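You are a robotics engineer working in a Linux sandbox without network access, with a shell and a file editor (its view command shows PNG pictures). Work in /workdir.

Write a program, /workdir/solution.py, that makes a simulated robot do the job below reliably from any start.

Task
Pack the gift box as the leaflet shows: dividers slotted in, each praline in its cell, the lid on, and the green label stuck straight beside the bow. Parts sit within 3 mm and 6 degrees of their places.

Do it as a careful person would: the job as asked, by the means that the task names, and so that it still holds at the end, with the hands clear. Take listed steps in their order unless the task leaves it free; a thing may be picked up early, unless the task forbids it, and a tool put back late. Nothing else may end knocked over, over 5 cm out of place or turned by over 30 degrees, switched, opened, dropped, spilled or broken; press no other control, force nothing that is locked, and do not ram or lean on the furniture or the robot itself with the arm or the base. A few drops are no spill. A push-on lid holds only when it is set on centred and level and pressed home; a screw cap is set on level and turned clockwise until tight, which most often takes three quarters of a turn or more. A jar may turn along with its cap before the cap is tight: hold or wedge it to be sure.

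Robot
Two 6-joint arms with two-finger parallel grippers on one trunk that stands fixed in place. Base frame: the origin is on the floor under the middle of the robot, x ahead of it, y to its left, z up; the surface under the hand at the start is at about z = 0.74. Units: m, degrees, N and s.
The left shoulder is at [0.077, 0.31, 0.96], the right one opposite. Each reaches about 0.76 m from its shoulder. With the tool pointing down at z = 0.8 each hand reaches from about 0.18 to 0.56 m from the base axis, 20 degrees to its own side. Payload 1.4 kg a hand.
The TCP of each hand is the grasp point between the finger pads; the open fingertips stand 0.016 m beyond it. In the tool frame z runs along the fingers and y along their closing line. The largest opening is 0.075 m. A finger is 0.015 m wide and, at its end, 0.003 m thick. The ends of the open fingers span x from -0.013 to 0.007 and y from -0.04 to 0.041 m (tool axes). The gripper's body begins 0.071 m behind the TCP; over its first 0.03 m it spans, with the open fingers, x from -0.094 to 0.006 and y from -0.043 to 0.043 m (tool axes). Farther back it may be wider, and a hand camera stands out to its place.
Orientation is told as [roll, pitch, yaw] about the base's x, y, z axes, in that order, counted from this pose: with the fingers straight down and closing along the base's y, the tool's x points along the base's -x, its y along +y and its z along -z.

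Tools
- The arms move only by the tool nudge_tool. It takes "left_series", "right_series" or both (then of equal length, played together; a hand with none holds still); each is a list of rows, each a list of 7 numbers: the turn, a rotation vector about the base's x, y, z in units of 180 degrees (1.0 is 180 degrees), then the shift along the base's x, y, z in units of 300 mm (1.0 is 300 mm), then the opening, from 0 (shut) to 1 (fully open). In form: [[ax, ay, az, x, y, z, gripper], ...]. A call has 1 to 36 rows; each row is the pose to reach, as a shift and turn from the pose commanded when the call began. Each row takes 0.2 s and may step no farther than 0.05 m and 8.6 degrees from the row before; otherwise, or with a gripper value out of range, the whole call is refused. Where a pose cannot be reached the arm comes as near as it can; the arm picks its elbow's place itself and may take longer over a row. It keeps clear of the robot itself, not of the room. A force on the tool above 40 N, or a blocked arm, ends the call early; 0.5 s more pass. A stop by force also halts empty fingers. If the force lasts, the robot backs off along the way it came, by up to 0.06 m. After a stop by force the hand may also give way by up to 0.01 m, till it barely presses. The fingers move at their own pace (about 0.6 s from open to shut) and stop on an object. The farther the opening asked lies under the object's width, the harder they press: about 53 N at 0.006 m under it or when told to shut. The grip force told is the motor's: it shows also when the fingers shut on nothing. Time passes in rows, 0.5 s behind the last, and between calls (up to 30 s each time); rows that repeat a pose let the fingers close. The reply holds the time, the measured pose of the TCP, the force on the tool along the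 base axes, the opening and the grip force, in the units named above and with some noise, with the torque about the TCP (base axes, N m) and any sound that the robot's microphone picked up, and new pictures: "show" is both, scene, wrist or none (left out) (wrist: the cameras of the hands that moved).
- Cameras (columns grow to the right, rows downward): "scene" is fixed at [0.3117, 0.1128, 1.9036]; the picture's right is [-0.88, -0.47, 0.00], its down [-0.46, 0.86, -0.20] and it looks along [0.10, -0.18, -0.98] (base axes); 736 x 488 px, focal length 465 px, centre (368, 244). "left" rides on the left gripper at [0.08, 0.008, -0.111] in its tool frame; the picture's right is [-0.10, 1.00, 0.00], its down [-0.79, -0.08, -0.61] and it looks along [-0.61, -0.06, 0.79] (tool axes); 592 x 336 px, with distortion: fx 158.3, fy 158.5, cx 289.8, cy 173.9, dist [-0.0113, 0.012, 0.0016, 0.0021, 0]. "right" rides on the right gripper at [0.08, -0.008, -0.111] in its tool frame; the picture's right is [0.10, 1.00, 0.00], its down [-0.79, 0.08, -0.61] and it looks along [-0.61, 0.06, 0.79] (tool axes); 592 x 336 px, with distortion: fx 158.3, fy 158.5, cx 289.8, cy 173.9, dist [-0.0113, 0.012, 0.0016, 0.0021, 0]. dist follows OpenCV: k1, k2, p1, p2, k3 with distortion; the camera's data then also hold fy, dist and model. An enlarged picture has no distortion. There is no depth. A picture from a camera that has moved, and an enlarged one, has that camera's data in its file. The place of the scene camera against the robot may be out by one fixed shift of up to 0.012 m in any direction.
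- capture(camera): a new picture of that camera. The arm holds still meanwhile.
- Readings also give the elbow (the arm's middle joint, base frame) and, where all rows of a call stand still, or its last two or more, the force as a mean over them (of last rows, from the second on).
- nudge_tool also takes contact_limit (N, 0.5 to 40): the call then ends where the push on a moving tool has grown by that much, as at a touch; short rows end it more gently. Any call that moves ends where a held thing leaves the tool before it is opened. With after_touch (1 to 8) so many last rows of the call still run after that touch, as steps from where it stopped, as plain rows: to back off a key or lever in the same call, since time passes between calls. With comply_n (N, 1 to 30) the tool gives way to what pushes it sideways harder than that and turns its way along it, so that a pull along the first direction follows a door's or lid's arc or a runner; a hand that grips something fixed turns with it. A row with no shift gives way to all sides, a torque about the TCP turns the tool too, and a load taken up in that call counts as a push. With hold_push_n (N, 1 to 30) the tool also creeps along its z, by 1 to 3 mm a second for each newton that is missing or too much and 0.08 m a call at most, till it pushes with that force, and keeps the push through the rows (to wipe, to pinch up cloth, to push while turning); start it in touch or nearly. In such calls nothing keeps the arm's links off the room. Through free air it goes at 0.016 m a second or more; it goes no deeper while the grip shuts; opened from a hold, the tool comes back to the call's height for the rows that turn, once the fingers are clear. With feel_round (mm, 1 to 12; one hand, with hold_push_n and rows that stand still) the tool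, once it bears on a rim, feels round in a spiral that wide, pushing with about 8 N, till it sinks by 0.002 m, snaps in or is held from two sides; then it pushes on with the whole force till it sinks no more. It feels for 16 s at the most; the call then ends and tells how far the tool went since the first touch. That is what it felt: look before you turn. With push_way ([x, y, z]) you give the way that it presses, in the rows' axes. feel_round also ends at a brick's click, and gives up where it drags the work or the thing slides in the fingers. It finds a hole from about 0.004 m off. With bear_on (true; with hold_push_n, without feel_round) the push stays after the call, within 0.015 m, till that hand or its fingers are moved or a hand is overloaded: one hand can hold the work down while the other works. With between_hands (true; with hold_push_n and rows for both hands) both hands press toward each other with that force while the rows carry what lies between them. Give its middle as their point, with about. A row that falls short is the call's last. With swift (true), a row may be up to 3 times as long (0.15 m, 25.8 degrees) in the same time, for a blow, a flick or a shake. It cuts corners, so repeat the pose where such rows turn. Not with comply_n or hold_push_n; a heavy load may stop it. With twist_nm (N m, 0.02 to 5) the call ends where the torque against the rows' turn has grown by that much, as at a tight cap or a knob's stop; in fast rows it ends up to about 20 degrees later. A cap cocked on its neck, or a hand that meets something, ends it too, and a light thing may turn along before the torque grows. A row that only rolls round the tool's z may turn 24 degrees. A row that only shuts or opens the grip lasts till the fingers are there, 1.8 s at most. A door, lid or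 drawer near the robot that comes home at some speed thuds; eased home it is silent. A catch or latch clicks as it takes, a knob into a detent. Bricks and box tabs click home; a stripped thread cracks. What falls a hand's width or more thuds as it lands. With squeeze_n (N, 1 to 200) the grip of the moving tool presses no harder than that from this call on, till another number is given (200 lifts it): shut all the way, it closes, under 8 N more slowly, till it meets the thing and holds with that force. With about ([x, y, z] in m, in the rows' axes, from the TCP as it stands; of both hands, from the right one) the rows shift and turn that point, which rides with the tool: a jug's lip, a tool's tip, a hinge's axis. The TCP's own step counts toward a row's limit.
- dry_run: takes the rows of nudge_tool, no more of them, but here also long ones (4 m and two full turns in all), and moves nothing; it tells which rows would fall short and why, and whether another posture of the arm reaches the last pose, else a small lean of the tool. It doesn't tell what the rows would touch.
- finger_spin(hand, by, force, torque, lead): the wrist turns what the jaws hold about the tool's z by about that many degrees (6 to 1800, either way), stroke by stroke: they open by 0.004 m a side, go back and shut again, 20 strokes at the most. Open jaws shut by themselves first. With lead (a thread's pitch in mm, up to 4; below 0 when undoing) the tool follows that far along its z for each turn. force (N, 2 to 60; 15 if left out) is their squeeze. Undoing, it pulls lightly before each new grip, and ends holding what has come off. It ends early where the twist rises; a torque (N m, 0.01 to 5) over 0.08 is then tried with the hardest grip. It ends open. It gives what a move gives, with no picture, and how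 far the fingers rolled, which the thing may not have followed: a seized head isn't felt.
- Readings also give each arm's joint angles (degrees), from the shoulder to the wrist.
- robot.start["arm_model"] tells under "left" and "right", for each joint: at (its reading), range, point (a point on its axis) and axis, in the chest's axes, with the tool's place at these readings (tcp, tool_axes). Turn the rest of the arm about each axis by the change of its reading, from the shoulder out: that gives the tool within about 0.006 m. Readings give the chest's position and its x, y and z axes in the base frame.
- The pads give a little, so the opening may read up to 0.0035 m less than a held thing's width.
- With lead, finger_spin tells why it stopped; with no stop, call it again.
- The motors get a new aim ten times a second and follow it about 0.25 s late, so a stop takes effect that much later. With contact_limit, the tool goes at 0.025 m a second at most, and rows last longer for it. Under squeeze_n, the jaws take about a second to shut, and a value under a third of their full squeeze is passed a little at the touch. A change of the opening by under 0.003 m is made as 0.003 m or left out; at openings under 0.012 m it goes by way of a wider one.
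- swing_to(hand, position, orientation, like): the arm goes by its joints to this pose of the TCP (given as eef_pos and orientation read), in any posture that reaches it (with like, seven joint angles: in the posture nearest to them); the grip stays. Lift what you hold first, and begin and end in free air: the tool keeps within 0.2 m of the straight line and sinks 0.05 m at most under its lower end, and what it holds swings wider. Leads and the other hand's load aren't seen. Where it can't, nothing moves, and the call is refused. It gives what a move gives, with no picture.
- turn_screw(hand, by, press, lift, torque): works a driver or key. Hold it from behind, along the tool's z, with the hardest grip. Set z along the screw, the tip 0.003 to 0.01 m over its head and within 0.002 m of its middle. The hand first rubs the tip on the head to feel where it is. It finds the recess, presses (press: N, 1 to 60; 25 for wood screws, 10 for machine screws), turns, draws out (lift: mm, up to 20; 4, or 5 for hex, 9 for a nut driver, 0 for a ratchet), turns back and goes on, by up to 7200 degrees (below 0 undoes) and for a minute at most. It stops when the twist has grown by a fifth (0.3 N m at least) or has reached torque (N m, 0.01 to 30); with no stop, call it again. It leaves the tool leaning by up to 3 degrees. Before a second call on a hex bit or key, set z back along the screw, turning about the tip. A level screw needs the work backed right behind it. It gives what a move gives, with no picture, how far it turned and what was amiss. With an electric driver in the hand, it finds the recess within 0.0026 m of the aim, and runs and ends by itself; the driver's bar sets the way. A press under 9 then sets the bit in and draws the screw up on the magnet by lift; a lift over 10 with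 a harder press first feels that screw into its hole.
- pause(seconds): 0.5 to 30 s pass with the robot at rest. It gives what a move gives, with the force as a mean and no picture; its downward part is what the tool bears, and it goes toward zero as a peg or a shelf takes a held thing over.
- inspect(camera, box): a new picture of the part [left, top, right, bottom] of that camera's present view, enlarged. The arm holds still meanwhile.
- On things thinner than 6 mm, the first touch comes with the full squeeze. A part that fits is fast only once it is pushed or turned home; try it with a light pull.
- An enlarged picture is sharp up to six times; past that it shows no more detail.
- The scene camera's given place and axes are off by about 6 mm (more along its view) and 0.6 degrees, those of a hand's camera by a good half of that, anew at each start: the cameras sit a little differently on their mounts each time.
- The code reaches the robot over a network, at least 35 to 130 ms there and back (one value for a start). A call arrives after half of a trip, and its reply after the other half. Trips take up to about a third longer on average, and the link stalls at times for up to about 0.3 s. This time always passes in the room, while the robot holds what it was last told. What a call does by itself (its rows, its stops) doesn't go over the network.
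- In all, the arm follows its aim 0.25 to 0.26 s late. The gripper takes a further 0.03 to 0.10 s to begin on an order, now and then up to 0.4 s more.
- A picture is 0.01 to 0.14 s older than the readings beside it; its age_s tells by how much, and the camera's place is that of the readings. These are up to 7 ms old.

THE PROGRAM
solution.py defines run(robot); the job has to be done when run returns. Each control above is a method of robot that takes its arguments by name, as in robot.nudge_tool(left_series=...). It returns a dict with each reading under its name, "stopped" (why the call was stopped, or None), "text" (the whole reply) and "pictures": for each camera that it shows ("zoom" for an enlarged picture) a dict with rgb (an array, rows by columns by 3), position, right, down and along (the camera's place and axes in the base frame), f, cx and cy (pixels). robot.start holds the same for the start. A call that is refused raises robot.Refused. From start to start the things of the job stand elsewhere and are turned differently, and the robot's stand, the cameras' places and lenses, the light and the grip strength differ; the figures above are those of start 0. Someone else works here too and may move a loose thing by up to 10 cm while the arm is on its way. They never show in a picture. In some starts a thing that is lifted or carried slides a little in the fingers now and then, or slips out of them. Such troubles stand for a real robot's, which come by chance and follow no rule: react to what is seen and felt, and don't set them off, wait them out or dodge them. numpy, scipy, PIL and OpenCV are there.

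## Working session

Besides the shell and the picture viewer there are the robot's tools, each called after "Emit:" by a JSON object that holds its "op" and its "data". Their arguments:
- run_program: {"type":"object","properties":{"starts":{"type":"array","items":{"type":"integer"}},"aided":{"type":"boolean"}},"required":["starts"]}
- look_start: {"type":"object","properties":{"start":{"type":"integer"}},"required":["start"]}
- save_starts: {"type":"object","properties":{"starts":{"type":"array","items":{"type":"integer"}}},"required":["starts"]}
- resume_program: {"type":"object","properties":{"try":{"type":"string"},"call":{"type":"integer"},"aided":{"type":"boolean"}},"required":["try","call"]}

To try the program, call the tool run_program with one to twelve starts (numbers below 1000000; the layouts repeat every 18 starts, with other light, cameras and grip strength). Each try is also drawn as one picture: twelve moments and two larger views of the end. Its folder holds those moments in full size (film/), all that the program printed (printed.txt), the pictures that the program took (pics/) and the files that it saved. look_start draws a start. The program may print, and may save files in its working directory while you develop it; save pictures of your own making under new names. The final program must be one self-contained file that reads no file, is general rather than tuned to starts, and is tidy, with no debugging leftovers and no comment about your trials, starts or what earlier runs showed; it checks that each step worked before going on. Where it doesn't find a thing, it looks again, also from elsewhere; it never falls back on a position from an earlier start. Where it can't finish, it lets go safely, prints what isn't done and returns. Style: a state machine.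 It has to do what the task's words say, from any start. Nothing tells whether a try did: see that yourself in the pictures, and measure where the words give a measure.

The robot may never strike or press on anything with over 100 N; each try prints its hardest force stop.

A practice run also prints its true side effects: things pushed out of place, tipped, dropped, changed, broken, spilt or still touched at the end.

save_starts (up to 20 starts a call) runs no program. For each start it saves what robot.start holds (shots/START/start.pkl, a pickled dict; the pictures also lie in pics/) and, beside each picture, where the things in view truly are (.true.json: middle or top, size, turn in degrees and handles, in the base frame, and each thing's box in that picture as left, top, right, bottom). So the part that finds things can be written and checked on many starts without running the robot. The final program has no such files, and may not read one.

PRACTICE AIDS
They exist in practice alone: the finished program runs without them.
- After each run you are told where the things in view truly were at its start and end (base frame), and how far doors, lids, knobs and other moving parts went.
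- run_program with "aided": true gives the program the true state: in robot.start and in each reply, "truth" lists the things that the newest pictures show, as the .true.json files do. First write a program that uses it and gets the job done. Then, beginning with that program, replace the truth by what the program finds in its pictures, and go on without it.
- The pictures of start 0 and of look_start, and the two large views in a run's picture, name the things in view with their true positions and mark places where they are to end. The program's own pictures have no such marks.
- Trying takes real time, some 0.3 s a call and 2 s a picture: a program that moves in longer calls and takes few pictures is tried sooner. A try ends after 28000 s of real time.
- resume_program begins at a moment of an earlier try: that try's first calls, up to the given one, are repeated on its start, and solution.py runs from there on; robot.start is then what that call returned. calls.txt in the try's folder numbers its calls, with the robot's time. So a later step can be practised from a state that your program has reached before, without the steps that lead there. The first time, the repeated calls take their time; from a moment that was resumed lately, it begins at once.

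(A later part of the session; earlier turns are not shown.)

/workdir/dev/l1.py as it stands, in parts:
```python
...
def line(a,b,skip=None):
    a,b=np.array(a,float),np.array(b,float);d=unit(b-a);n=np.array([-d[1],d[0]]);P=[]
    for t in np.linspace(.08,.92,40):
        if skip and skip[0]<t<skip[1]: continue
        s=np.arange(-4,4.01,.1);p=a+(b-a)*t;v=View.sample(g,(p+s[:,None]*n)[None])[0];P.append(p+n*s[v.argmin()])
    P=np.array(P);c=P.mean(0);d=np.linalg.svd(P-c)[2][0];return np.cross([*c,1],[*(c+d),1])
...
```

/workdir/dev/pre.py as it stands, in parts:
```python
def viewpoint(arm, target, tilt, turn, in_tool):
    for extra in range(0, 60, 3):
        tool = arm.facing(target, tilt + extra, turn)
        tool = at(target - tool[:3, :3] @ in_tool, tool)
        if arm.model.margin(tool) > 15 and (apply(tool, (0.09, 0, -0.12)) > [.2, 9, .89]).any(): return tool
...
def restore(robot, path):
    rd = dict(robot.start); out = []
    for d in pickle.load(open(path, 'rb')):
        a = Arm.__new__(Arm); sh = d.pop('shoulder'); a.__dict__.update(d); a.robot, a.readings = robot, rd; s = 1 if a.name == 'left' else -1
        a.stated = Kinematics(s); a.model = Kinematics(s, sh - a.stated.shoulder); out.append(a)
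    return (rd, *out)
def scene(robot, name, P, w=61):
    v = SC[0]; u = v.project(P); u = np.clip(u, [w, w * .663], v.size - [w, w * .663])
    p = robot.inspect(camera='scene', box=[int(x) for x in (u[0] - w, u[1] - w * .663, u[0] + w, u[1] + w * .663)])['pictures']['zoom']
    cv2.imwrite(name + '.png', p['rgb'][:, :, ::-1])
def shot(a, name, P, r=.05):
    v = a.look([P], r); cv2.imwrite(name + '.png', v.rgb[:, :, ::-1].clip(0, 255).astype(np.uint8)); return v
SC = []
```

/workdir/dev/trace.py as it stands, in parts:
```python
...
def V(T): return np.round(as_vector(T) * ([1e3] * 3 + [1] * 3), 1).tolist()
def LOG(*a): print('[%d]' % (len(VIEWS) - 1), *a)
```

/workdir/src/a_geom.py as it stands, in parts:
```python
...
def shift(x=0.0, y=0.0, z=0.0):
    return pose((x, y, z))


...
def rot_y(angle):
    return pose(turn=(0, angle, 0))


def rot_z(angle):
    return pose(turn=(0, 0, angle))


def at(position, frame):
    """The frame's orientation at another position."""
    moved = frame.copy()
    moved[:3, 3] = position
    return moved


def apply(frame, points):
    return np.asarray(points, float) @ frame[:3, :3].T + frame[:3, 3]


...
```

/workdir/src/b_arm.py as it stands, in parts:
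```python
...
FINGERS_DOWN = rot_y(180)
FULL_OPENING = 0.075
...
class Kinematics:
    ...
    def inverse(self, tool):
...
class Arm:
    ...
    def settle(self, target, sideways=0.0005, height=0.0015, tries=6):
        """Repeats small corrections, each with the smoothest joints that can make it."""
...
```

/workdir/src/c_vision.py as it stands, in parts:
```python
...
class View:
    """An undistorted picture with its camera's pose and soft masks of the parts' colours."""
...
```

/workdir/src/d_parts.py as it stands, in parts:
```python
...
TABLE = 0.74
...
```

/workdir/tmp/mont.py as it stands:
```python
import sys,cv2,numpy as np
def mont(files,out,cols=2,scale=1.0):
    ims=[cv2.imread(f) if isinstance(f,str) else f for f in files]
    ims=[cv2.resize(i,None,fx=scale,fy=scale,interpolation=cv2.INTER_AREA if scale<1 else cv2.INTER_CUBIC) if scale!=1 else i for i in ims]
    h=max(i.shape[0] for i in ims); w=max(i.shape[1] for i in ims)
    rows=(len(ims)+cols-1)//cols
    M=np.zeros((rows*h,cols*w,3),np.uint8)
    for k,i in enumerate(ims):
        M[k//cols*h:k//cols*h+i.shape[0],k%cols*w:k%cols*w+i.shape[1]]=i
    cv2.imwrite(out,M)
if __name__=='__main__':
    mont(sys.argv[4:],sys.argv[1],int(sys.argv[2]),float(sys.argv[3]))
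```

```bash
cd /workdir; cat src/a_geom.py src/b_arm.py
```

```text
"""Packs the praline gift box: dividers, pralines, lid and label, in the leaflet's order.

The scene camera says roughly where things are. Every grasp and every placement is then
steered by a hand camera, which fits edge models of the parts to enlarged pictures.
Poses are 4x4 matrices in the base frame; lengths are in metres, angles in degrees.
"""
from dataclasses import dataclass
from functools import cached_property

import cv2
import numpy as np
from numpy.linalg import inv, norm
from scipy.optimize import least_squares

# ---------------------------------------------------------------------------- geometry

UP = np.array([0.0, 0.0, 1.0])


def rotation(vector):
    return cv2.Rodrigues(np.radians(np.asarray(vector, float)))[0]


def rotation_vector(matrix):
    return np.degrees(cv2.Rodrigues(np.ascontiguousarray(matrix[:3, :3]))[0].ravel())


def pose(position=(0, 0, 0), turn=(0, 0, 0)):
    matrix = np.eye(4)
    matrix[:3, :3] = rotation(turn)
    matrix[:3, 3] = position
    return matrix


def shift(x=0.0, y=0.0, z=0.0):
    return pose((x, y, z))


def rot_x(angle):
    return pose(turn=(angle, 0, 0))


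def rot_y(angle):
    return pose(turn=(0, angle, 0))


def rot_z(angle):
    return pose(turn=(0, 0, angle))


def at(position, frame):
    """The frame's orientation at another position."""
    moved = frame.copy()
    moved[:3, 3] = position
    return moved


def apply(frame, points):
    return np.asarray(points, float) @ frame[:3, :3].T + frame[:3, 3]


def heading(vector):
    return float(np.degrees(np.arctan2(vector[1], vector[0])))


def yaw_of(frame):
    return heading(frame[:3, 0])


def wrap(angle, period=360.0):
    return (angle + period / 2) % period - period / 2


def unit(vector):
    return vector / (norm(vector, axis=-1, keepdims=True) + 1e-12)


def gap(a, b):
    """Distance and angle between two poses."""
    return norm(a[:3, 3] - b[:3, 3]), norm(rotation_vector(b @ inv(a)))


def blend(a, b, share):
    turned = pose(turn=share * rotation_vector(b @ inv(a))) @ a
    return at(a[:3, 3] + share * (b[:3, 3] - a[:3, 3]), turned)


def ramp(value, low, high):
    return np.clip((value - low) / (high - low), 0, 1)


class Setback(Exception):
    """A step did not work out; the state machine looks again and retries it."""


# ---------------------------------------------------------------------------- the arms

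FINGERS_DOWN = rot_y(180)
FULL_OPENING = 0.075
UPPER_ARM, FOREARM, WRIST = 0.264, (0.245, 0.06), 0.074
WRIST_TO_TCP = shift(0.1663, 0, -0.044) @ rot_y(90)
JOINT_LOW = np.array([-148, -88, 22, -88, 2, -118.0])
JOINT_HIGH = np.array([173, 118, 175, 88, 178, 118.0])
FRICTION_BAND = np.array([0.3, 1.15, 0.75, 0.62, 0.65, 0.6])
ALL_BUT_ELBOW, SMOOTH_JOINTS = [0, 1, 3, 4, 5], [0, 3, 4, 5]


class Kinematics:
    """Closed-form model of one arm; side is 1 for the left and -1 for the right one."""

    def __init__(self, side, displacement=0.0):
        self.side = side
        self.shoulder = np.array([0.06, 0.3 * side, 0.96]) + displacement

    def forward(self, q):
        s = self.side
        return (pose(self.shoulder, (0, 0, -s * q[0])) @ pose((0.02, 0, 0), (0, q[1], 0))
                @ pose((0, 0, UPPER_ARM), (0, q[2] - 90, 0))
                @ pose((FOREARM[0], 0, FOREARM[1]), (0, q[3], 0))
                @ pose((WRIST, 0, 0), (0, 0, s * (q[4] - 90))) @ rot_x(-s * q[5]) @ WRIST_TO_TCP)

    def inverse(self, tool):
        wrist = tool @ inv(WRIST_TO_TCP)
        w = wrist[:3, 3] - self.shoulder
        azimuth = heading(w)
        m = rot_z(-azimuth) @ wrist
        pitch = np.arctan2(-m[2, 0], m[0, 0])
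        swing = np.degrees(np.arcsin(np.clip(m[1, 0], -1, 1)))
        roll = np.degrees(np.arctan2(-m[1, 2], m[1, 1]))
        out = np.hypot(w[0], w[1]) - 0.02 - WRIST * np.cos(pitch)
        rise = w[2] + WRIST * np.sin(pitch)
        a, b, d = UPPER_ARM, np.hypot(*FOREARM), np.hypot(out, rise)
        bend, lift = np.degrees(np.arccos(np.clip(
            [(d * d - a * a - b * b) / (2 * a * b), (a * a + d * d - b * b) / (2 * a * d)], -1, 1)))
        upper = 90 - heading((out, rise)) - lift
        elbow = bend + heading(FOREARM)
        return np.array([-self.side * azimuth, upper, elbow, np.degrees(pitch) - upper - elbow + 90,
                         90 + self.side * swing, -self.side * roll])

    def nearest(self, tool, q, free, height_weight=1.0):
        """Joint angles that put the TCP at the tool's position, moving only the free joints."""
        def miss(angles):
            now = self.forward(angles)
            return np.r_[(tool[:3, 3] - now[:3, 3]) * [1e3, 1e3, 1e3 * height_weight],
                         rotation_vector(tool @ inv(now)) * [0.3, 0.3, 1.5]]
        q = q.copy()
        for _ in range(2):
            error = miss(q)
            slopes = np.array([error - miss(q + 0.01 * np.eye(6)[j]) for j in free]).T / 0.01
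            q[free] += np.linalg.lstsq(slopes, error, rcond=None)[0]
        return q

    def margin(self, tool):
        """Degrees left to the nearest joint limit; negative when out of reach."""
        q = self.inverse(tool)
        return min((q - JOINT_LOW).min(), (JOINT_HIGH - q).min())

    def azimuth(self, point):
        return heading(np.asarray(point)[:2] - self.shoulder[:2])


class Arm:
    """Moves one arm. Each joint is led by its friction band, so that it stops where it should.

    Poses and joint angles are the readings corrected by the joints' calibrated offsets.
    """

    def __init__(self, robot, readings, name):
        self.robot, self.readings, self.name = robot, readings, name
        self.stated = self.model = Kinematics(1 if name == "left" else -1)
        self.offsets = np.zeros(6)
        self.command = self.reading
        self.lens = readings["pictures"][name]
        self.stated_mount = self.mount = inv(self.reading) @ stated_camera(self.lens)
        self.gains = np.ones(3)
        self.grip = min(1.0, self.opening / FULL_OPENING)
        self.lead = {1: FRICTION_BAND.copy(), -1: -FRICTION_BAND}

    @property
    def reading(self):
        roll, pitch, yaw = self.readings[self.name + "_orientation"]
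        return at(self.readings[self.name + "_eef_pos"],
                  rot_z(yaw) @ rot_y(pitch) @ rot_x(roll) @ FINGERS_DOWN)

    @property
    def joints(self):
        return self.stated.inverse(self.reading) + self.offsets

    @property
    def pose(self):
        return self.model.forward(self.joints)

    @property
    def opening(self):
        return self.readings[self.name + "_opening"]

    @property
    def slack(self):
        """The command's offset at which no joint is pushed either way."""
        return (self.lead[1] + self.lead[-1]) / 2

    def send(self, commands, **options):
        """Plays commanded poses, split up to fit the row limits. Returns why it stopped, if so."""
        poses, last = [], self.command
        for target in commands:
            distance, angle = gap(last, target)
            count = int(max(distance / 0.048, angle / 8.3)) + 1
            poses += [blend(last, target, (k + 1) / count) for k in range(count)]
            last = target
        for first in range(0, len(poses), 36):
            part = poses[first:first + 36]
            rows = [[*rotation_vector(p @ inv(self.command)) / 180,
                     *(p[:3, 3] - self.command[:3, 3]) / 0.3, self.grip] for p in part]
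            reply = self.robot.nudge_tool(**{self.name + "_series": np.array(rows).tolist()}, **options)
            self.readings.update(reply)
            self.command = part[-1]
            if reply["stopped"]:
                self.command = self.reading
                self.lead = {1: FRICTION_BAND.copy(), -1: -FRICTION_BAND}
                return reply["stopped"]
        return None

    def follow(self, path, **options):
        """Follows a path of joint angles, then eases off and learns from where it came to rest."""
        last, way, commands = self.joints, np.zeros(6), []
        for q in path:
            moving = np.abs(q - last) > 0.06
            way = np.where(moving, np.sign(q - last), way)
            last = np.where(moving, q, last)
            leads = np.where(way > 0, self.lead[1], np.where(way < 0, self.lead[-1], self.slack))
            commands.append(self.stated.forward(last + leads - self.offsets))
        commands += [commands[-1]] * 2 + [self.stated.forward(last + self.slack - self.offsets)]
        stopped = self.send(commands, **options)
        if not stopped:
            lesson = np.clip(0.5 * (last - self.joints), -0.25, 0.25)
            for sign in (1, -1):
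                learned = self.lead[sign] + np.where(way == sign, lesson, 0)
                self.lead[sign] = sign * np.clip(sign * learned, 0.4 * FRICTION_BAND, 1.9 * FRICTION_BAND)
        return stopped

    def line(self, *targets, step=0.03, **options):
        """Moves the TCP along straight lines, at most step metres per row."""
        path, last = [], self.pose
        for target in targets:
            distance, angle = gap(last, target)
            count = int(max(distance / step, angle / 6)) + 1
            path += [self.model.inverse(blend(last, target, (k + 1) / count)) for k in range(count)]
            last = target
        return self.follow(path, **options)

    def creep(self, target, step=0.003, **options):
        """A short, slow and exact move. The elbow, which sticks and jumps, stays as it is."""
        start, q, path = self.pose, self.joints, []
        count = int(gap(start, target)[0] / step) + 1
        for k in range(count):
            q = self.model.nearest(blend(start, target, (k + 1) / count), q, ALL_BUT_ELBOW)
            path.append(q)
        return self.follow(path, **options)

    def settle(self, target, sideways=0.0005, height=0.0015, tries=6):
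        """Repeats small corrections, each with the smoothest joints that can make it."""
        for _ in range(tries):
            off = target[:3, 3] - self.pose[:3, 3]
            turn = rotation_vector(target @ inv(self.pose))
            if norm(turn[:2]) > 1.3 or norm(off) > 0.008:
                self.line(target, step=0.01)
            elif abs(off[2]) > height:
                self.creep(target)
            elif norm(off[:2]) > sideways or abs(turn[2]) > 0.3:
                self.follow([self.model.nearest(target, self.joints, SMOOTH_JOINTS, 0.05)])
            else:
                break

    def swing(self, target):
        """Goes by the joints, in free air. This also tells where the command stands."""
        joints = self.model.inverse(target) - self.offsets
        command = self.stated.forward(joints)
        turn = command @ inv(FINGERS_DOWN)
        angles = np.degrees([np.arctan2(turn[2, 1], turn[2, 2]), -np.arcsin(turn[2, 0]),
                             np.arctan2(turn[1, 0], turn[0, 0])])
        self.readings.update(self.robot.swing_to(
            hand=self.name, position=command[:3, 3].tolist(), orientation=angles.tolist(),
            like=np.insert(joints, 2, 0).tolist()))
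        self.command = command

    def open_to(self, width, **options):
        self.grip = float(np.clip(width / FULL_OPENING, 0, 1))
        self.send([self.command], **options)

    def facing(self, point, tilt, turn=0.0):
        """The tool at a point, leaning away from the shoulder and rolled round its own axis."""
        return at(point, rot_z(self.model.azimuth(point)) @ rot_y(-tilt) @ rot_z(turn) @ FINGERS_DOWN)

    def look(self, points, border=0.01):
        """An enlarged picture of the hand camera that takes in these points."""
        seen = apply(inv(self.pose @ self.mount), points).reshape(-1, 3)
        depth = np.maximum(seen[:, 2:], 0.05)
        pixels = seen[:, :2] / depth * self.lens["f"] + [self.lens["cx"], self.lens["cy"]]
        size, margin = np.array(self.lens["rgb"].shape[1::-1]), border * self.lens["f"] / depth
        low, high = (pixels - margin).min(0), (pixels + margin).max(0)
        half = size / 2 * np.clip(((high - low) / size).max(), 1 / 5, 0.9)
        middle = np.clip((low + high) / 2, half, size - half)
        box = np.r_[middle - half, middle + half].round().astype(int).tolist()
        picture = self.robot.inspect(camera=self.name, box=box)["pictures"]["zoom"]
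        joints = self.stated.inverse(stated_camera(picture) @ inv(self.stated_mount)) + self.offsets
        tool = self.model.forward(joints)
        return View(picture, tool @ self.mount, tool, self.opening, self.gains)
```

```bash
cd /workdir; cat src/c_vision.py src/d_parts.py src/e_calib.py; cat dev/trace.py dev/base.py; cat build.sh
```

```text
# ---------------------------------------------------------------------------- pictures

# Ranges of log(red / green), log(blue / green) and lightness against the picture's bright parts.
COLOURS = {
    "hand": ((-0.25, 0.25), (-0.5, 0.3), (-1, 0.55)),
    "reddish": ((0.33, 9), (-0.5, 0.4)),
    "maroon": ((0.33, 9), (-0.14, 0.4), (-1, 0.52)),
    "lining": ((0.74, 9), (-0.3, 0.4), (-1, 0.3)),
    "gold": ((0.0, 0.5), (-9, -0.68)),
    "wood": ((0.2, 0.6), (-0.68, -0.3)),
    "label": ((-9, -0.38), (-9, -0.7)),
    "dark": ((0.09, 0.29), (-0.3, 0.0), (-1, 0.33)),
    "nut": ((0.14, 0.6), (-0.6, -0.2), (0.2, 0.7)),
    "square": ((0.22, 0.5), (-0.5, -0.17), (0.12, 0.55)),
    "pink": ((0.3, 0.75), (-0.04, 0.25), (0.36, 9)),
    "green": ((-0.42, -0.15), (-0.8, -0.35)),
    "red": ((1.05, 9), (-9, 9)),
}


class View:
    """An undistorted picture with its camera's pose and soft masks of the parts' colours."""

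    def __init__(self, picture, camera=None, tool=None, opening=FULL_OPENING, gains=1.0):
        self.rgb = (picture["rgb"] * gains).astype(np.float32)
        self.size = np.array(self.rgb.shape[1::-1])
        self.focal = picture["f"]
        self.centre = np.array([picture["cx"], picture["cy"]]) - 0.5
        self.camera = stated_camera(picture) if camera is None else camera
        self.tool, self.opening = tool, opening
        NOTE_VIEW(self, picture, gains)  #DEV
        soft = cv2.GaussianBlur(self.rgb, (0, 0), 0.8) + 4
        self.u, self.v = np.log(soft[..., 0] / soft[..., 1]), np.log(soft[..., 2] / soft[..., 1])
        self.light = soft.mean(2) / np.percentile(soft[::4, ::4].mean(2), 90)
        self.masks = {}

    def pixels(self, seen):
        return seen[..., :2] / np.maximum(seen[..., 2:], 1e-3) * self.focal + self.centre

    def project(self, points):
        return self.pixels(apply(inv(self.camera), points))

    def holds(self, pixels, border=0):
        return ((pixels >= border) & (pixels <= self.size - 1 - border)).all(-1)

    @staticmethod
    def sample(image, pixels):
        pixels = pixels.astype(np.float32)
        return cv2.remap(image, pixels[..., 0], pixels[..., 1], cv2.INTER_LINEAR)

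    def mask(self, name):
        """A colour's soft mask; 'not a b' is whatever shows neither colour."""
        if name not in self.masks:
            first, *others = name.split()
            self.masks[name] = (np.prod([1 - self.mask(other) for other in others], axis=0)
                                if first == "not" else self.tinted(*COLOURS[first]))
        return self.masks[name]

    def tinted(self, u, v, light=(0, 9)):
        """How well each pixel lies within these ranges of redness, blueness and lightness."""
        mask = 1.0
        for image, (low, high), soft in ((self.u, u, 0.03), (self.v, v, 0.03), (self.light, light, 0.03)):
            mask = mask * ramp(image, low - soft, low + soft) * ramp(-image, -high - soft, -high + soft)
        return mask

    @cached_property
    def clear(self):
        """What the camera's own hand does not hide."""
        clear = np.ones(self.rgb.shape[:2], np.float32)
        for body in hand_bodies(self.opening) if self.tool is not None else ():
            cv2.fillConvexPoly(clear, cv2.convexHull(self.project(apply(self.tool, body)).astype(np.int32)), 0)
        return cv2.erode(clear, np.ones((9, 9)))


def stated_camera(picture):
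    left, _, right = np.linalg.svd(np.array([picture["right"], picture["down"], picture["along"]]).T)
    camera = pose(picture["position"])
    camera[:3, :3] = left @ right
    return camera


def edge(start, end, inward, step=0.002, trim=0.002):
    """Rows of (point, direction, way to the inside) along a straight edge of a model."""
    start, end = np.array(start, float), np.array(end, float)
    length, direction = norm(end - start), unit(end - start)
    along = np.linspace(trim, length - trim, max(1, int(length / step)))[:, None]
    return np.hstack([start + along * direction, np.tile([*direction, *inward], (len(along), 1))])


def outline(corners, eye, step=0.002):
    """The edges that bound a convex body as seen from the eye."""
    middle = corners.mean(0)
    forward = unit(middle - eye)
    across = np.linalg.svd(forward[None])[2][1:]
    flat = (corners - eye) @ across.T / ((corners - eye) @ forward)[:, None]
    ring = corners[cv2.convexHull(flat.astype(np.float32), returnPoints=False).ravel()]
    return np.vstack([edge(a, b, middle - a, step, min(step, norm(b - a)) / 2)
                      for a, b in zip(ring, np.roll(ring, 1, axis=0))])


def find_steps(view, pixels, normals, inside, outside, reach):
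    """Along each normal, the place where the inside colour gives way to the outside one."""
    offsets = np.arange(-reach - 4, reach + 4.01, 0.5)
    lines = pixels[:, None] + normals[:, None] * offsets[:, None]
    count, rows = len(offsets) - 16, np.arange(len(pixels))

    def moved(values, by):
        return values[:, 8 + by:8 + by + count]
    inner, outer, colours = (view.sample(image, lines) for image in (inside, outside, view.rgb))
    match = np.minimum(moved(inner, -6) + moved(inner, -4), moved(outer, 4) + moved(outer, 6)) / 2
    contrast = norm(moved(colours, 2) - moved(colours, -2), axis=2)
    score = (match > 0.5) * match * contrast / (contrast + 15) * (1 - 0.3 * np.abs(offsets[8:-8]) / reach)
    best = score.argmax(1)
    profile = colours[rows[:, None], best[:, None] + np.arange(3, 14)]
    change = profile[:, -1] - profile[:, 0]
    slope = np.maximum((np.diff(profile, axis=1) * change[:, None]).sum(2), 0) ** 2
    offset = offsets[best + 8] + slope @ (np.arange(10) / 2 - 2.25) / (slope.sum(1) + 1e-9)
    found = pixels + normals * offset[:, None]
    return found, (score[rows, best] > 0) & view.holds(found, 4) & (norm(change, axis=1) > 10)


@dataclass
class Fit:
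    pose: np.ndarray
    covariance: np.ndarray
    hits: int
    share: float


def as_vector(frame):
    return np.r_[frame[:3, 3], rotation_vector(frame)]


def track(view, model, guess, spread, reaches=(16, 8, 4, 2, 2)):
    """Fits a model's edges to a picture, starting from a guess with this spread in its own axes.

    model(eye) lists (edge rows, inside colour, outside colour) as seen from the eye.
    """
    prior = inv(view.camera) @ guess
    seen, stiffness = prior, np.diag(1 / np.square(spread))
    for reach in reaches:
        matches, total = [], 0
        for rows, inside, outside in model(inv(seen)[:3, 3]):
            pixels, ahead, inward = (view.pixels(apply(seen, rows[:, :3] + 1e-4 * step))
                                     for step in (0, rows[:, 3:6], unit(rows[:, 6:9])))
            normals = unit(ahead - pixels)[:, ::-1] * [1, -1]
            normals *= np.sign(((pixels - inward) * normals).sum(1))[:, None]
            found, good = find_steps(view, pixels, normals, view.mask(inside), view.mask(outside), reach)
            shown = view.holds(pixels, 4) & (view.sample(view.clear, pixels[None])[0] > 0.5)
            matches.append(np.hstack([rows[:, :3], found, normals])[good & shown])
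            total += shown.sum()
        points, found, normals = np.split(np.vstack(matches), [3, 5], axis=1)
        for turn in range(6):
            scale = max(0.4, 0.4 * reach / 2 ** turn, reach / 10)
            moved = apply(seen, points)
            misses = ((view.pixels(moved) - found) * normals).sum(1)
            by_shift = np.c_[normals, -(normals * moved[:, :2]).sum(1) / moved[:, 2]]
            by_shift = by_shift * (view.focal / moved[:, 2:]) @ seen[:3, :3]
            slopes = np.c_[by_shift, np.radians(np.cross(points, by_shift))]
            weights = 1 / (1 + (misses / scale) ** 2) ** 2 / (6 * scale ** 2)
            curvature = slopes.T @ (slopes * weights[:, None]) + stiffness
            step = np.linalg.solve(curvature, slopes.T @ (weights * misses) + stiffness @ as_vector(inv(prior) @ seen))
            seen = seen @ pose(-step[:3], -step[3:])
    hits = int((np.abs(misses) < 0.9).sum())
    TRACE(view, points, found, misses, seen)  #DEV
    return Fit(view.camera @ seen, inv(curvature), hits, hits / max(total, 20))


def search(views, pattern, area, yaws=(0,), cell=0.002):
    """Where a flat pattern shows best on the table: (score, pose) of each peak, best first.

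    The pattern lists (colour, height, weight, region(x, y)); area is (x0, x1, y0, y1).
    """
    radius, layers = pattern
    x, y = np.meshgrid(np.arange(area[0] - radius, area[1] + radius, cell),
                       np.arange(area[2] - radius, area[3] + radius, cell), indexing="ij")
    maps = []
    for colour, height, _, _ in layers:
        shown, seen = 0, 0
        for view in views:
            pixels = view.project(np.stack([x, y, np.full_like(x, height)], -1))
            clear = view.holds(pixels) * view.sample(view.clear, pixels)
            shown, seen = shown + clear * view.sample(view.mask(colour), pixels), seen + clear
        maps.append((shown / np.maximum(seen, 1)).astype(np.float32))
    steps = np.arange(-int(radius / cell), int(radius / cell) + 1) * cell
    u, v = np.meshgrid(steps, steps, indexing="ij")
    scores = []
    for yaw in np.radians(yaws):
        local = u * np.cos(yaw) + v * np.sin(yaw), v * np.cos(yaw) - u * np.sin(yaw)
        regions = [region(*local).astype(np.float32) for _, _, _, region in layers]
        scores.append(sum(cv2.filter2D(image, -1, region * layer[2] / region.sum())
                          for image, region, layer in zip(maps, regions, layers)))
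    best, way = np.max(scores, axis=0), np.argmax(scores, axis=0)
    best *= (x >= area[0]) & (x <= area[1]) & (y >= area[2]) & (y <= area[3])
    peaks = []
    for _ in range(6):
        k = np.unravel_index(best.argmax(), best.shape)
        peaks.append((float(best[k]), pose((x[k], y[k], TABLE), UP * yaws[way[k]])))
        best[np.hypot(x - x[k], y - y[k]) < 0.022] = 0
    return peaks


def within(length, width, x0=0.0, y0=0.0):
    return lambda x, y: (np.abs(x - x0) <= length / 2) & (np.abs(y - y0) <= width / 2)


def band(length, width, thickness):
    outer, inner = within(length, width), within(length - 2 * thickness, width - 2 * thickness)
    return lambda x, y: outer(x, y) & ~inner(x, y)


def ring(inner, outer):
    return lambda x, y: (np.hypot(x, y) >= inner) & (np.hypot(x, y) <= outer)


def around(point, radius):
    return point[0] - radius, point[0] + radius, point[1] - radius, point[1] + radius


# ---------------------------------------------------------------------------- the parts

TABLE = 0.74
BOX_LENGTH, BOX_WIDTH, BOX_HEIGHT, WALL, FLOOR, PITCH = 0.239, 0.082, 0.030, 0.003, 0.004, 0.039


def hand_bodies(opening):
    """Corner points of the convex pieces of the two fingers, in the tool's frame."""
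    def section(z, back, thickness):
        return [(x, opening / 2 + y, z) for x in (0.006, back) for y in (0, thickness)]
    levels = (section(0.016, -0.005, 0.003), section(-0.009, -0.029, 0.008), section(-0.03, -0.052, 0.017),
              section(-0.068, -0.094, 0.027))
    return [np.array(a + b) * [1, side, 1] for side in (-1, 1) for a, b in zip(levels, levels[1:])]


def finger_edges(_eye):
    """The outline of the fully open fingertips, in the tool's frame."""
    rows = []
    for side in (-1, 1):
        y = FULL_OPENING / 2
        for start, end, inward, step in (
                ((0.006, y + 0.0034, 0.013), (0.006, y + 0.0068, -0.006), (0, -1, 0), 0.001),
                ((0.005, y, 0.0156), (-0.004, y, 0.0156), (0, 1, 0), 0.001),
                ((-0.0062, y, 0.0141), (-0.017, y, 0.0023), (0, 1, 0), 0.001),
                ((0.006, y + 0.0016, 0.016), (0.006, y + 0.0024, 0.016), (0, 0, -1), 0.0004)):
            rows.append(edge(*np.array([start, end, inward]) * [1, side, 1], step, 0))
    return [(np.vstack(rows), "hand", "not hand")]


def box_edges(eye):
    """The box's outline, the inner edge of its rim and the borders of its golden floor."""
    outer, rims, floor, rim = [], [], [], UP * BOX_HEIGHT
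    for k in range(4):
        out, along = rot_z(90 * k)[:3, :2].T

        def side(a, b, height, inward):
            return edge(out * a - along * b + height, out * a + along * b + height, inward)
        a, b = np.roll([BOX_LENGTH / 2, BOX_WIDTH / 2], k)
        outer.append(side(a, b, 0, UP) if eye @ out > a else side(a, b, rim, -out))
        a, b = a - WALL, b - WALL
        if eye @ out > a:
            floor.append(side(a, b, rim, out))
        elif eye @ out < a - 0.15 * eye[2]:
            rims.append(side(a, b, rim, -UP))
            rows = side(a, b, UP * FLOOR, UP)
            sight = rows[:, :3] + (eye - rows[:, :3]) * (BOX_HEIGHT - FLOOR) / (eye[2] - FLOOR)
            shown = (np.abs(sight[:, :2]) < [BOX_LENGTH / 2 - WALL, BOX_WIDTH / 2 - WALL]).all(1)
            floor.append(rows[shown & (np.abs(wrap(rows[:, :3] @ along, PITCH)) > 0.008)])
    return [(np.vstack(rows), inside, outside) for rows, inside, outside in (
        (outer, "reddish", "not reddish"), (rims, "lining", "not lining"), (floor, "reddish", "gold")) if rows]


BOX_PATTERN = 0.14, [("maroon", TABLE + BOX_HEIGHT, 1.0, band(BOX_LENGTH, BOX_WIDTH, 0.005)),
                     ("maroon", TABLE + BOX_HEIGHT, -0.5, within(0.2, 0.02)),
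                     ("gold", TABLE + 0.015, 0.3, within(0.2, 0.05))]
BOX_CORNERS = np.array([(x * BOX_LENGTH / 2, y * BOX_WIDTH / 2, z * BOX_HEIGHT)
                        for x in (-1, 1) for y in (-1, 1) for z in (0, 1)])

LABEL_LENGTH, LABEL_WIDTH, DISPENSER_TOP = 0.06, 0.05, 0.81
LABEL_CORNERS = np.array([(x * LABEL_LENGTH / 2, y * LABEL_WIDTH / 2, 0) for x, y in ((1, 1), (-1, 1), (-1, -1), (1, -1))])
LABEL_PATTERN = 0.05, [("label", DISPENSER_TOP, 1.0, band(LABEL_LENGTH, LABEL_WIDTH, 0.008)),
                       ("label", DISPENSER_TOP, -0.5, band(LABEL_LENGTH + 0.02, LABEL_WIDTH + 0.02, 0.008)),
                       ("label", DISPENSER_TOP, -0.3, within(0.012, 0.02, 0.013))]


def label_edges(_eye):
    return [(np.vstack([edge(a, b, -a - b, 0.001) for a, b in zip(LABEL_CORNERS, np.roll(LABEL_CORNERS, 1, axis=0))]),
             "label", "not label")]


# ---------------------------------------------------------------------------- calibration

WORK_AREA = (0.2, 0.82, -0.7, 0.52)
TABLE_HUE = (0.02, -0.15)
TRAVEL_HEIGHT = 0.88
FINGERTIPS = np.array([(0.006, y, z) for y in (-0.045, 0.045) for z in (0.016, -0.012)])


def calibrate_mount(arm):
    """Finds the camera's true place on the hand from the look of the open fingertips."""
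    view = arm.look(apply(arm.pose, FINGERTIPS))
    tool, view.tool = view.tool, None
    fit = track(view, finger_edges, tool, [0.005] * 3 + [0.3] * 3, (30, 16, 8, 4, 2))
    if fit.share < 0.7:
        raise Setback("the fingertips are not seen clearly")
    arm.mount = inv(fit.pose) @ view.camera


def balance_colours(arm):
    """Scales the camera's colours so that the table, which fills most of this view, looks as usual."""
    arm.gains = np.ones(3)
    view = arm.look([(x, y, TABLE) for x in (0.25, 0.42) for y in (-0.15, 0.15)], 0)
    bright = view.light > np.percentile(view.light, 40)
    gains = np.exp([TABLE_HUE[0] - np.median(view.u[bright]), 0, TABLE_HUE[1] - np.median(view.v[bright])])
    arm.gains = gains / gains.mean()


def calibrate_joints(arm, sightings, box, box_spread):
    """Finds the arm's errors with which all sightings agree on one box that stands on the table.

    The errors are joint offsets and a displacement, which together leave the TCP nearly right in
    the middle of the work area. A sighting is (joint readings, box in the tool's frame, covariance).
    Returns the box's pose and how far the sightings, but for the worst, are off it.
    """
    scale = np.r_[0.7, 1, 1, 2.5, 2, 2.5, [0.004] * 3, box_spread]
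    whiteners = [inv(np.linalg.cholesky(4 * covariance + np.diag([0.001] * 3 + [0.25] * 3) ** 2))
                 for _, _, covariance in sightings]
    middle = arm.stated.inverse(arm.facing((0.42, 0.1 * arm.stated.side, 0.86), 10))

    def unpack(x):
        moved = arm.stated.forward(middle + x[:6]) - arm.stated.forward(middle)
        return Kinematics(arm.stated.side, x[6:9] - moved[:3, 3]), box @ pose((x[9], x[10], 0), UP * x[11])

    def errors(x):
        model, placed = unpack(x)
        return np.array([as_vector(inv(model.forward(q + x[:6]) @ seen) @ placed) for q, seen, _ in sightings])

    def misses(y):
        scaled = [white @ error for white, error in zip(whiteners, errors(y * scale))]
        return np.concatenate([y] + [miss / (1 + miss @ miss / 12) ** 0.25 for miss in scaled])
    x = least_squares(misses, np.zeros(12), max_nfev=30).x * scale
    (arm.model, box), arm.offsets = unpack(x), x[:6]
    return box, float(np.sort(norm(errors(x)[:, :3], axis=1))[-2])


# ---- dev only
import pickle, time
np.set_printoptions(precision=2, suppress=True, linewidth=200)
VIEWS = []; COUNT = [0]
def NOTE_VIEW(view, picture, gains):
    view.index = len(VIEWS); VIEWS.append(0)
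    pickle.dump(dict(pic={k: v for k, v in picture.items()}, camera=view.camera, tool=view.tool, opening=view.opening, gains=gains), open('v%03d.pkl' % view.index, 'wb'))
def TRACE(view, points, found, misses, seen):
    im = view.rgb[:, :, ::-1].clip(0,255).astype(np.uint8).copy()
    for q, m in zip(found, misses): im[int(round(q[1])), int(round(q[0]))] = (0, 255, 0) if abs(m) < .9 else (255, 0, 255)
    COUNT[0] += 1; cv2.imwrite('t%03d_%03d.jpg' % (view.index, COUNT[0]), im, [1, 93])
def V(T): return np.round(as_vector(T) * ([1e3] * 3 + [1] * 3), 1).tolist()
def LOG(*a): print('[%d]' % (len(VIEWS) - 1), *a)
# loads the src modules into the caller's namespace: exec(open('/workdir/dev/base.py').read())
import glob,pickle,json,sys,time
for _f in sorted(glob.glob('/workdir/src/*.py')): exec(compile(open(_f).read(),_f,'exec'))
np.set_printoptions(precision=2,suppress=True,linewidth=200)
LAST={}
def TRACE(view,points,found,misses,seen): LAST.update(view=view,points=points,found=found,misses=misses,seen=seen)
def drawn(k=1,box=None):
    im=cv2.resize(LAST['view'].rgb[:,:,::-1].clip(0,255).astype(np.uint8),None,fx=k,fy=k,interpolation=cv2.INTER_CUBIC)
    for q,m in zip(LAST['found'],LAST['misses']): cv2.circle(im,tuple(int(round(c)) for c in (q+.5)*k-.5),1 if k>1 else 0,(0,255,0) if abs(m)<.9 else (255,0,255),-1)
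    return im if box is None else im[box[1]*k:box[3]*k,box[0]*k:box[2]*k]
def read_pose(rd,h):
    r,p,y=rd[h+'_orientation']; return at(rd[h+'_eef_pos'],rot_z(y)@rot_y(p)@rot_x(r)@FINGERS_DOWN)
def sheet(ims,cols,name='/workdir/tmp/a.png'):
    h=max(i.shape[0] for i in ims);w=max(i.shape[1] for i in ims);rows=(len(ims)+cols-1)//cols;S=np.zeros((rows*h,cols*w,3),np.uint8)
    for k,i in enumerate(ims):
        if i.ndim==2: i=np.repeat((i*255).clip(0,255)[...,None],3,2)
        S[k//cols*h:k//cols*h+i.shape[0],k%cols*w:k%cols*w+i.shape[1]]=i
    cv2.imwrite(name,S)
def NOTE_VIEW(v,p,g): pass
def LOG(*a): pass
def V(T): return np.round(as_vector(T)*([1e3]*3+[1]*3),1).tolist()
def load(run,k):
    d=pickle.load(open(glob.glob('/workdir/runs/%s*/v%03d.pkl'%(run,k))[0],'rb'));return View(d['pic'],d['camera'],d['tool'],d['opening'],d.get('gains',1.))
#!/bin/bash
# build.sh [exp.py ...] = dev build ; build.sh final = clean build
cd /workdir
if [ "$1" = final ]; then cat src/*.py | grep -v '#DEV$' | grep -v '^#MASKS' > solution.py; else cat src/*.py dev/trace.py $@ > solution.py; fi
python3 -m py_compile solution.py && rm -rf __pycache__
```

```bash
cd /workdir; python3 tmp/mont.py tmp/a.png 3 0.7 runs/014_start8/s0.png runs/014_start8/s1.png runs/014_start8/s2.png runs/014_start8/s3.png runs/014_start8/s4.png runs/014_start8/w4.png; cat runs/014_start8/printed.txt | cut -c1-500
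```

```text
1.14/0.73 0.99/0.79 1.21/0.72 0.75/0.61 0.95/0.63 1.13/0.76 [7] cal [ 0.    0.87  0.27  0.39  1.2  -0.03] [388.9, -138.9, 740.0, 0.0, 0.0, 57.8] 8.3
0.97/0.70 0.99/0.68 1.02/0.74 1.03/0.72 0.83/0.67 [14] cal [ 0.14  1.32  0.73  1.25 -0.71  2.87] [389.4, -141.5, 740.0, 0.0, 0.0, 57.7] 2.9
[17] label 1.00 [549.2, 419.7, 816.1, -0.6, 0.4, -7.6]
[18] label 0.90 [547.3, 420.3, 816.2, -0.4, 0.5, -7.7]
[18] [-33.08  54.91 130.92 -80.16  50.3   79.84]
[19] label 0.53 [546.6, 414.6, 817.8, -0.2, 0.2, -7.8]
[19] time_s: 120.7
left_eef_pos: [0.5087, 0.4294, 0.824]
left_orientation: [-81.1, -5.4, 82.7]
left_ft_force: [-0.4, -0.4, -0.4]
left_mean force: [-0.55, 0.21, 0.13]
left_torque: [-0.01, -0.06, -0.04]
left_opening: 0.0002
left_finger_force: 48.1
left_joint angles: [-33.3, 53.5, 0.0, 130.3, -82.3, 50.8, 77.2]
left_elbow: [0.2541, 0.4279, 1.1169]
right_eef_pos: [0.3012, -0.4039, 0.9982]
right_orientation
[19] [0.1, 0.0, -0.7]
[19] [-0.3, -0.3, -1.3]
[19] [0.0, 0.7, 0.0]
```

View /workdir/tmp/a.png

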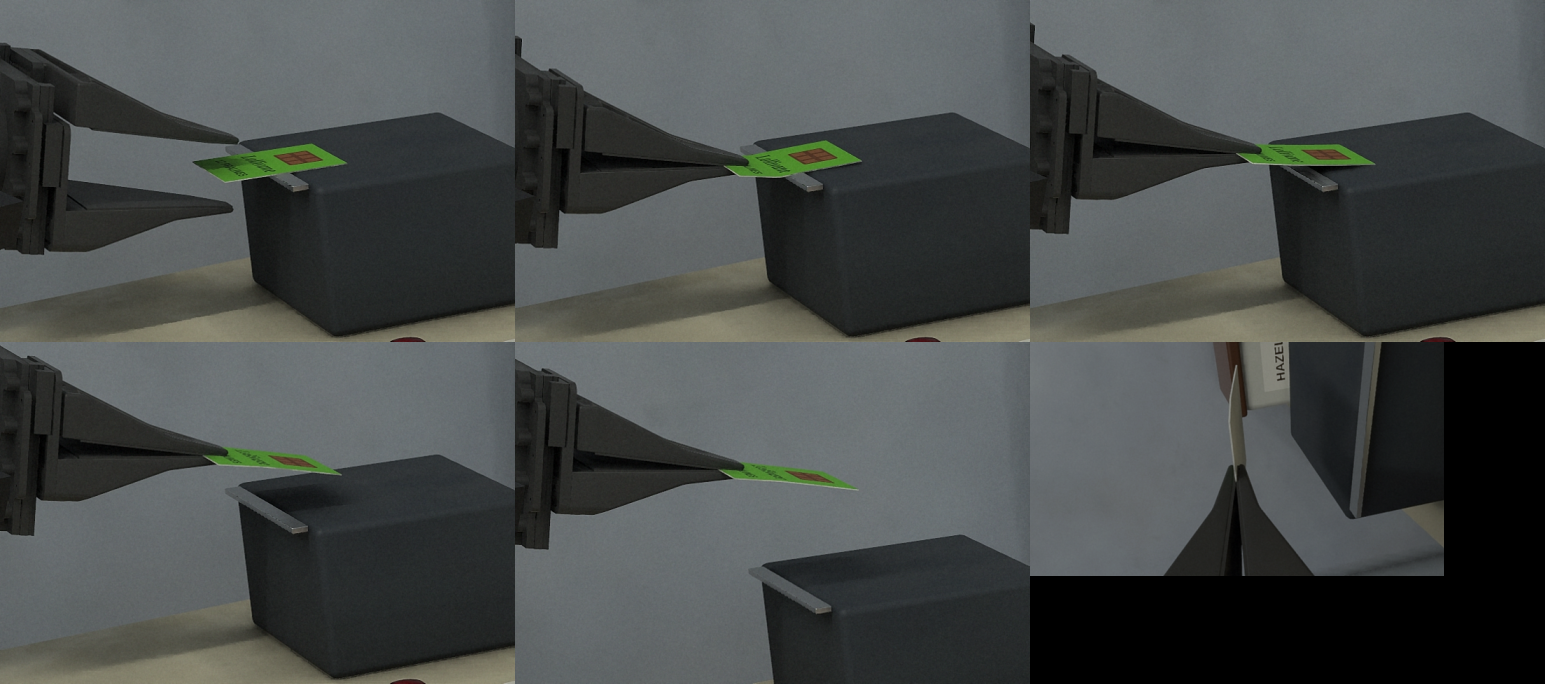

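View /workdir/runs/014_start8/film.png

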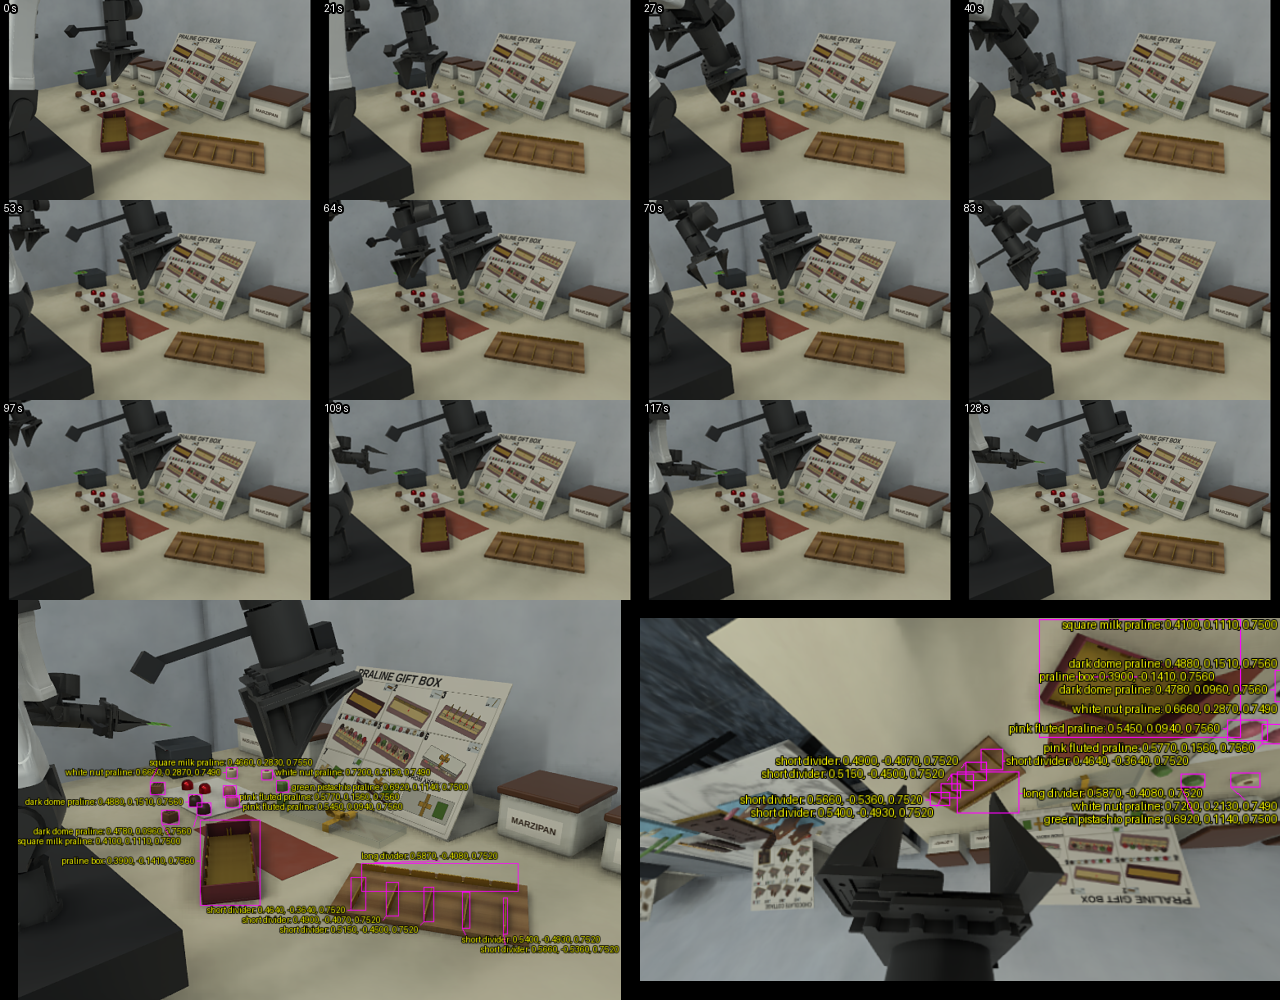

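```bash
cd /workdir; cat > dev/e7.py <<'EOF'

def run(robot):
    rd, L, R = restore(robot, '/workdir/runs/014_start8/ck2.pkl'); SC.append(View(robot.capture(camera='scene')['pictures']['scene']))
    P = np.array([.30, .0, TABLE]); pitch = 25
    def tool(h, back=0, p=pitch):
        t = rot_z(-90) @ rot_y(-(90 - p)) @ rot_z(90) @ FINGERS_DOWN
        return at(P + (0, back, h) - t[:3, 2] * .016, t)
    LOG(L.model.inverse(tool(.003)), apply(tool(.003), (.088, 0, -.121)))
    L.line(shift(z=.05) @ L.pose); L.line(tool(.15), step=.03); L.line(tool(.04)); L.settle(tool(.04))
    R.line(viewpoint(R, P + (0, -.02, 0), 25, 0, (0.0, 0, .07)), step=.04)
    def pics(n):
        LOG(n, rd['left_ft_force'], V(L.pose)[:3]); scene(robot, 's%d' % n, P + (0, -.015, .01), 45); shot(R, 'r%d' % n, P + (0, -.015, .005), .04)
    pics(0)
    L.line(tool(.015), step=.003); pics(1)
    L.line(tool(.004), step=.003); pics(2)
    L.grip = .012 / FULL_OPENING; L.line(tool(.009), step=.002); pics(3)
    L.line(tool(.009, .008), step=.002); pics(4)
    L.line(tool(.009, .02), step=.002); pics(5)
    L.line(tool(.02, .04), step=.004); pics(6)
EOF
./build.sh dev/pre.py dev/e7.py && echo ok
```

```text
ok
```

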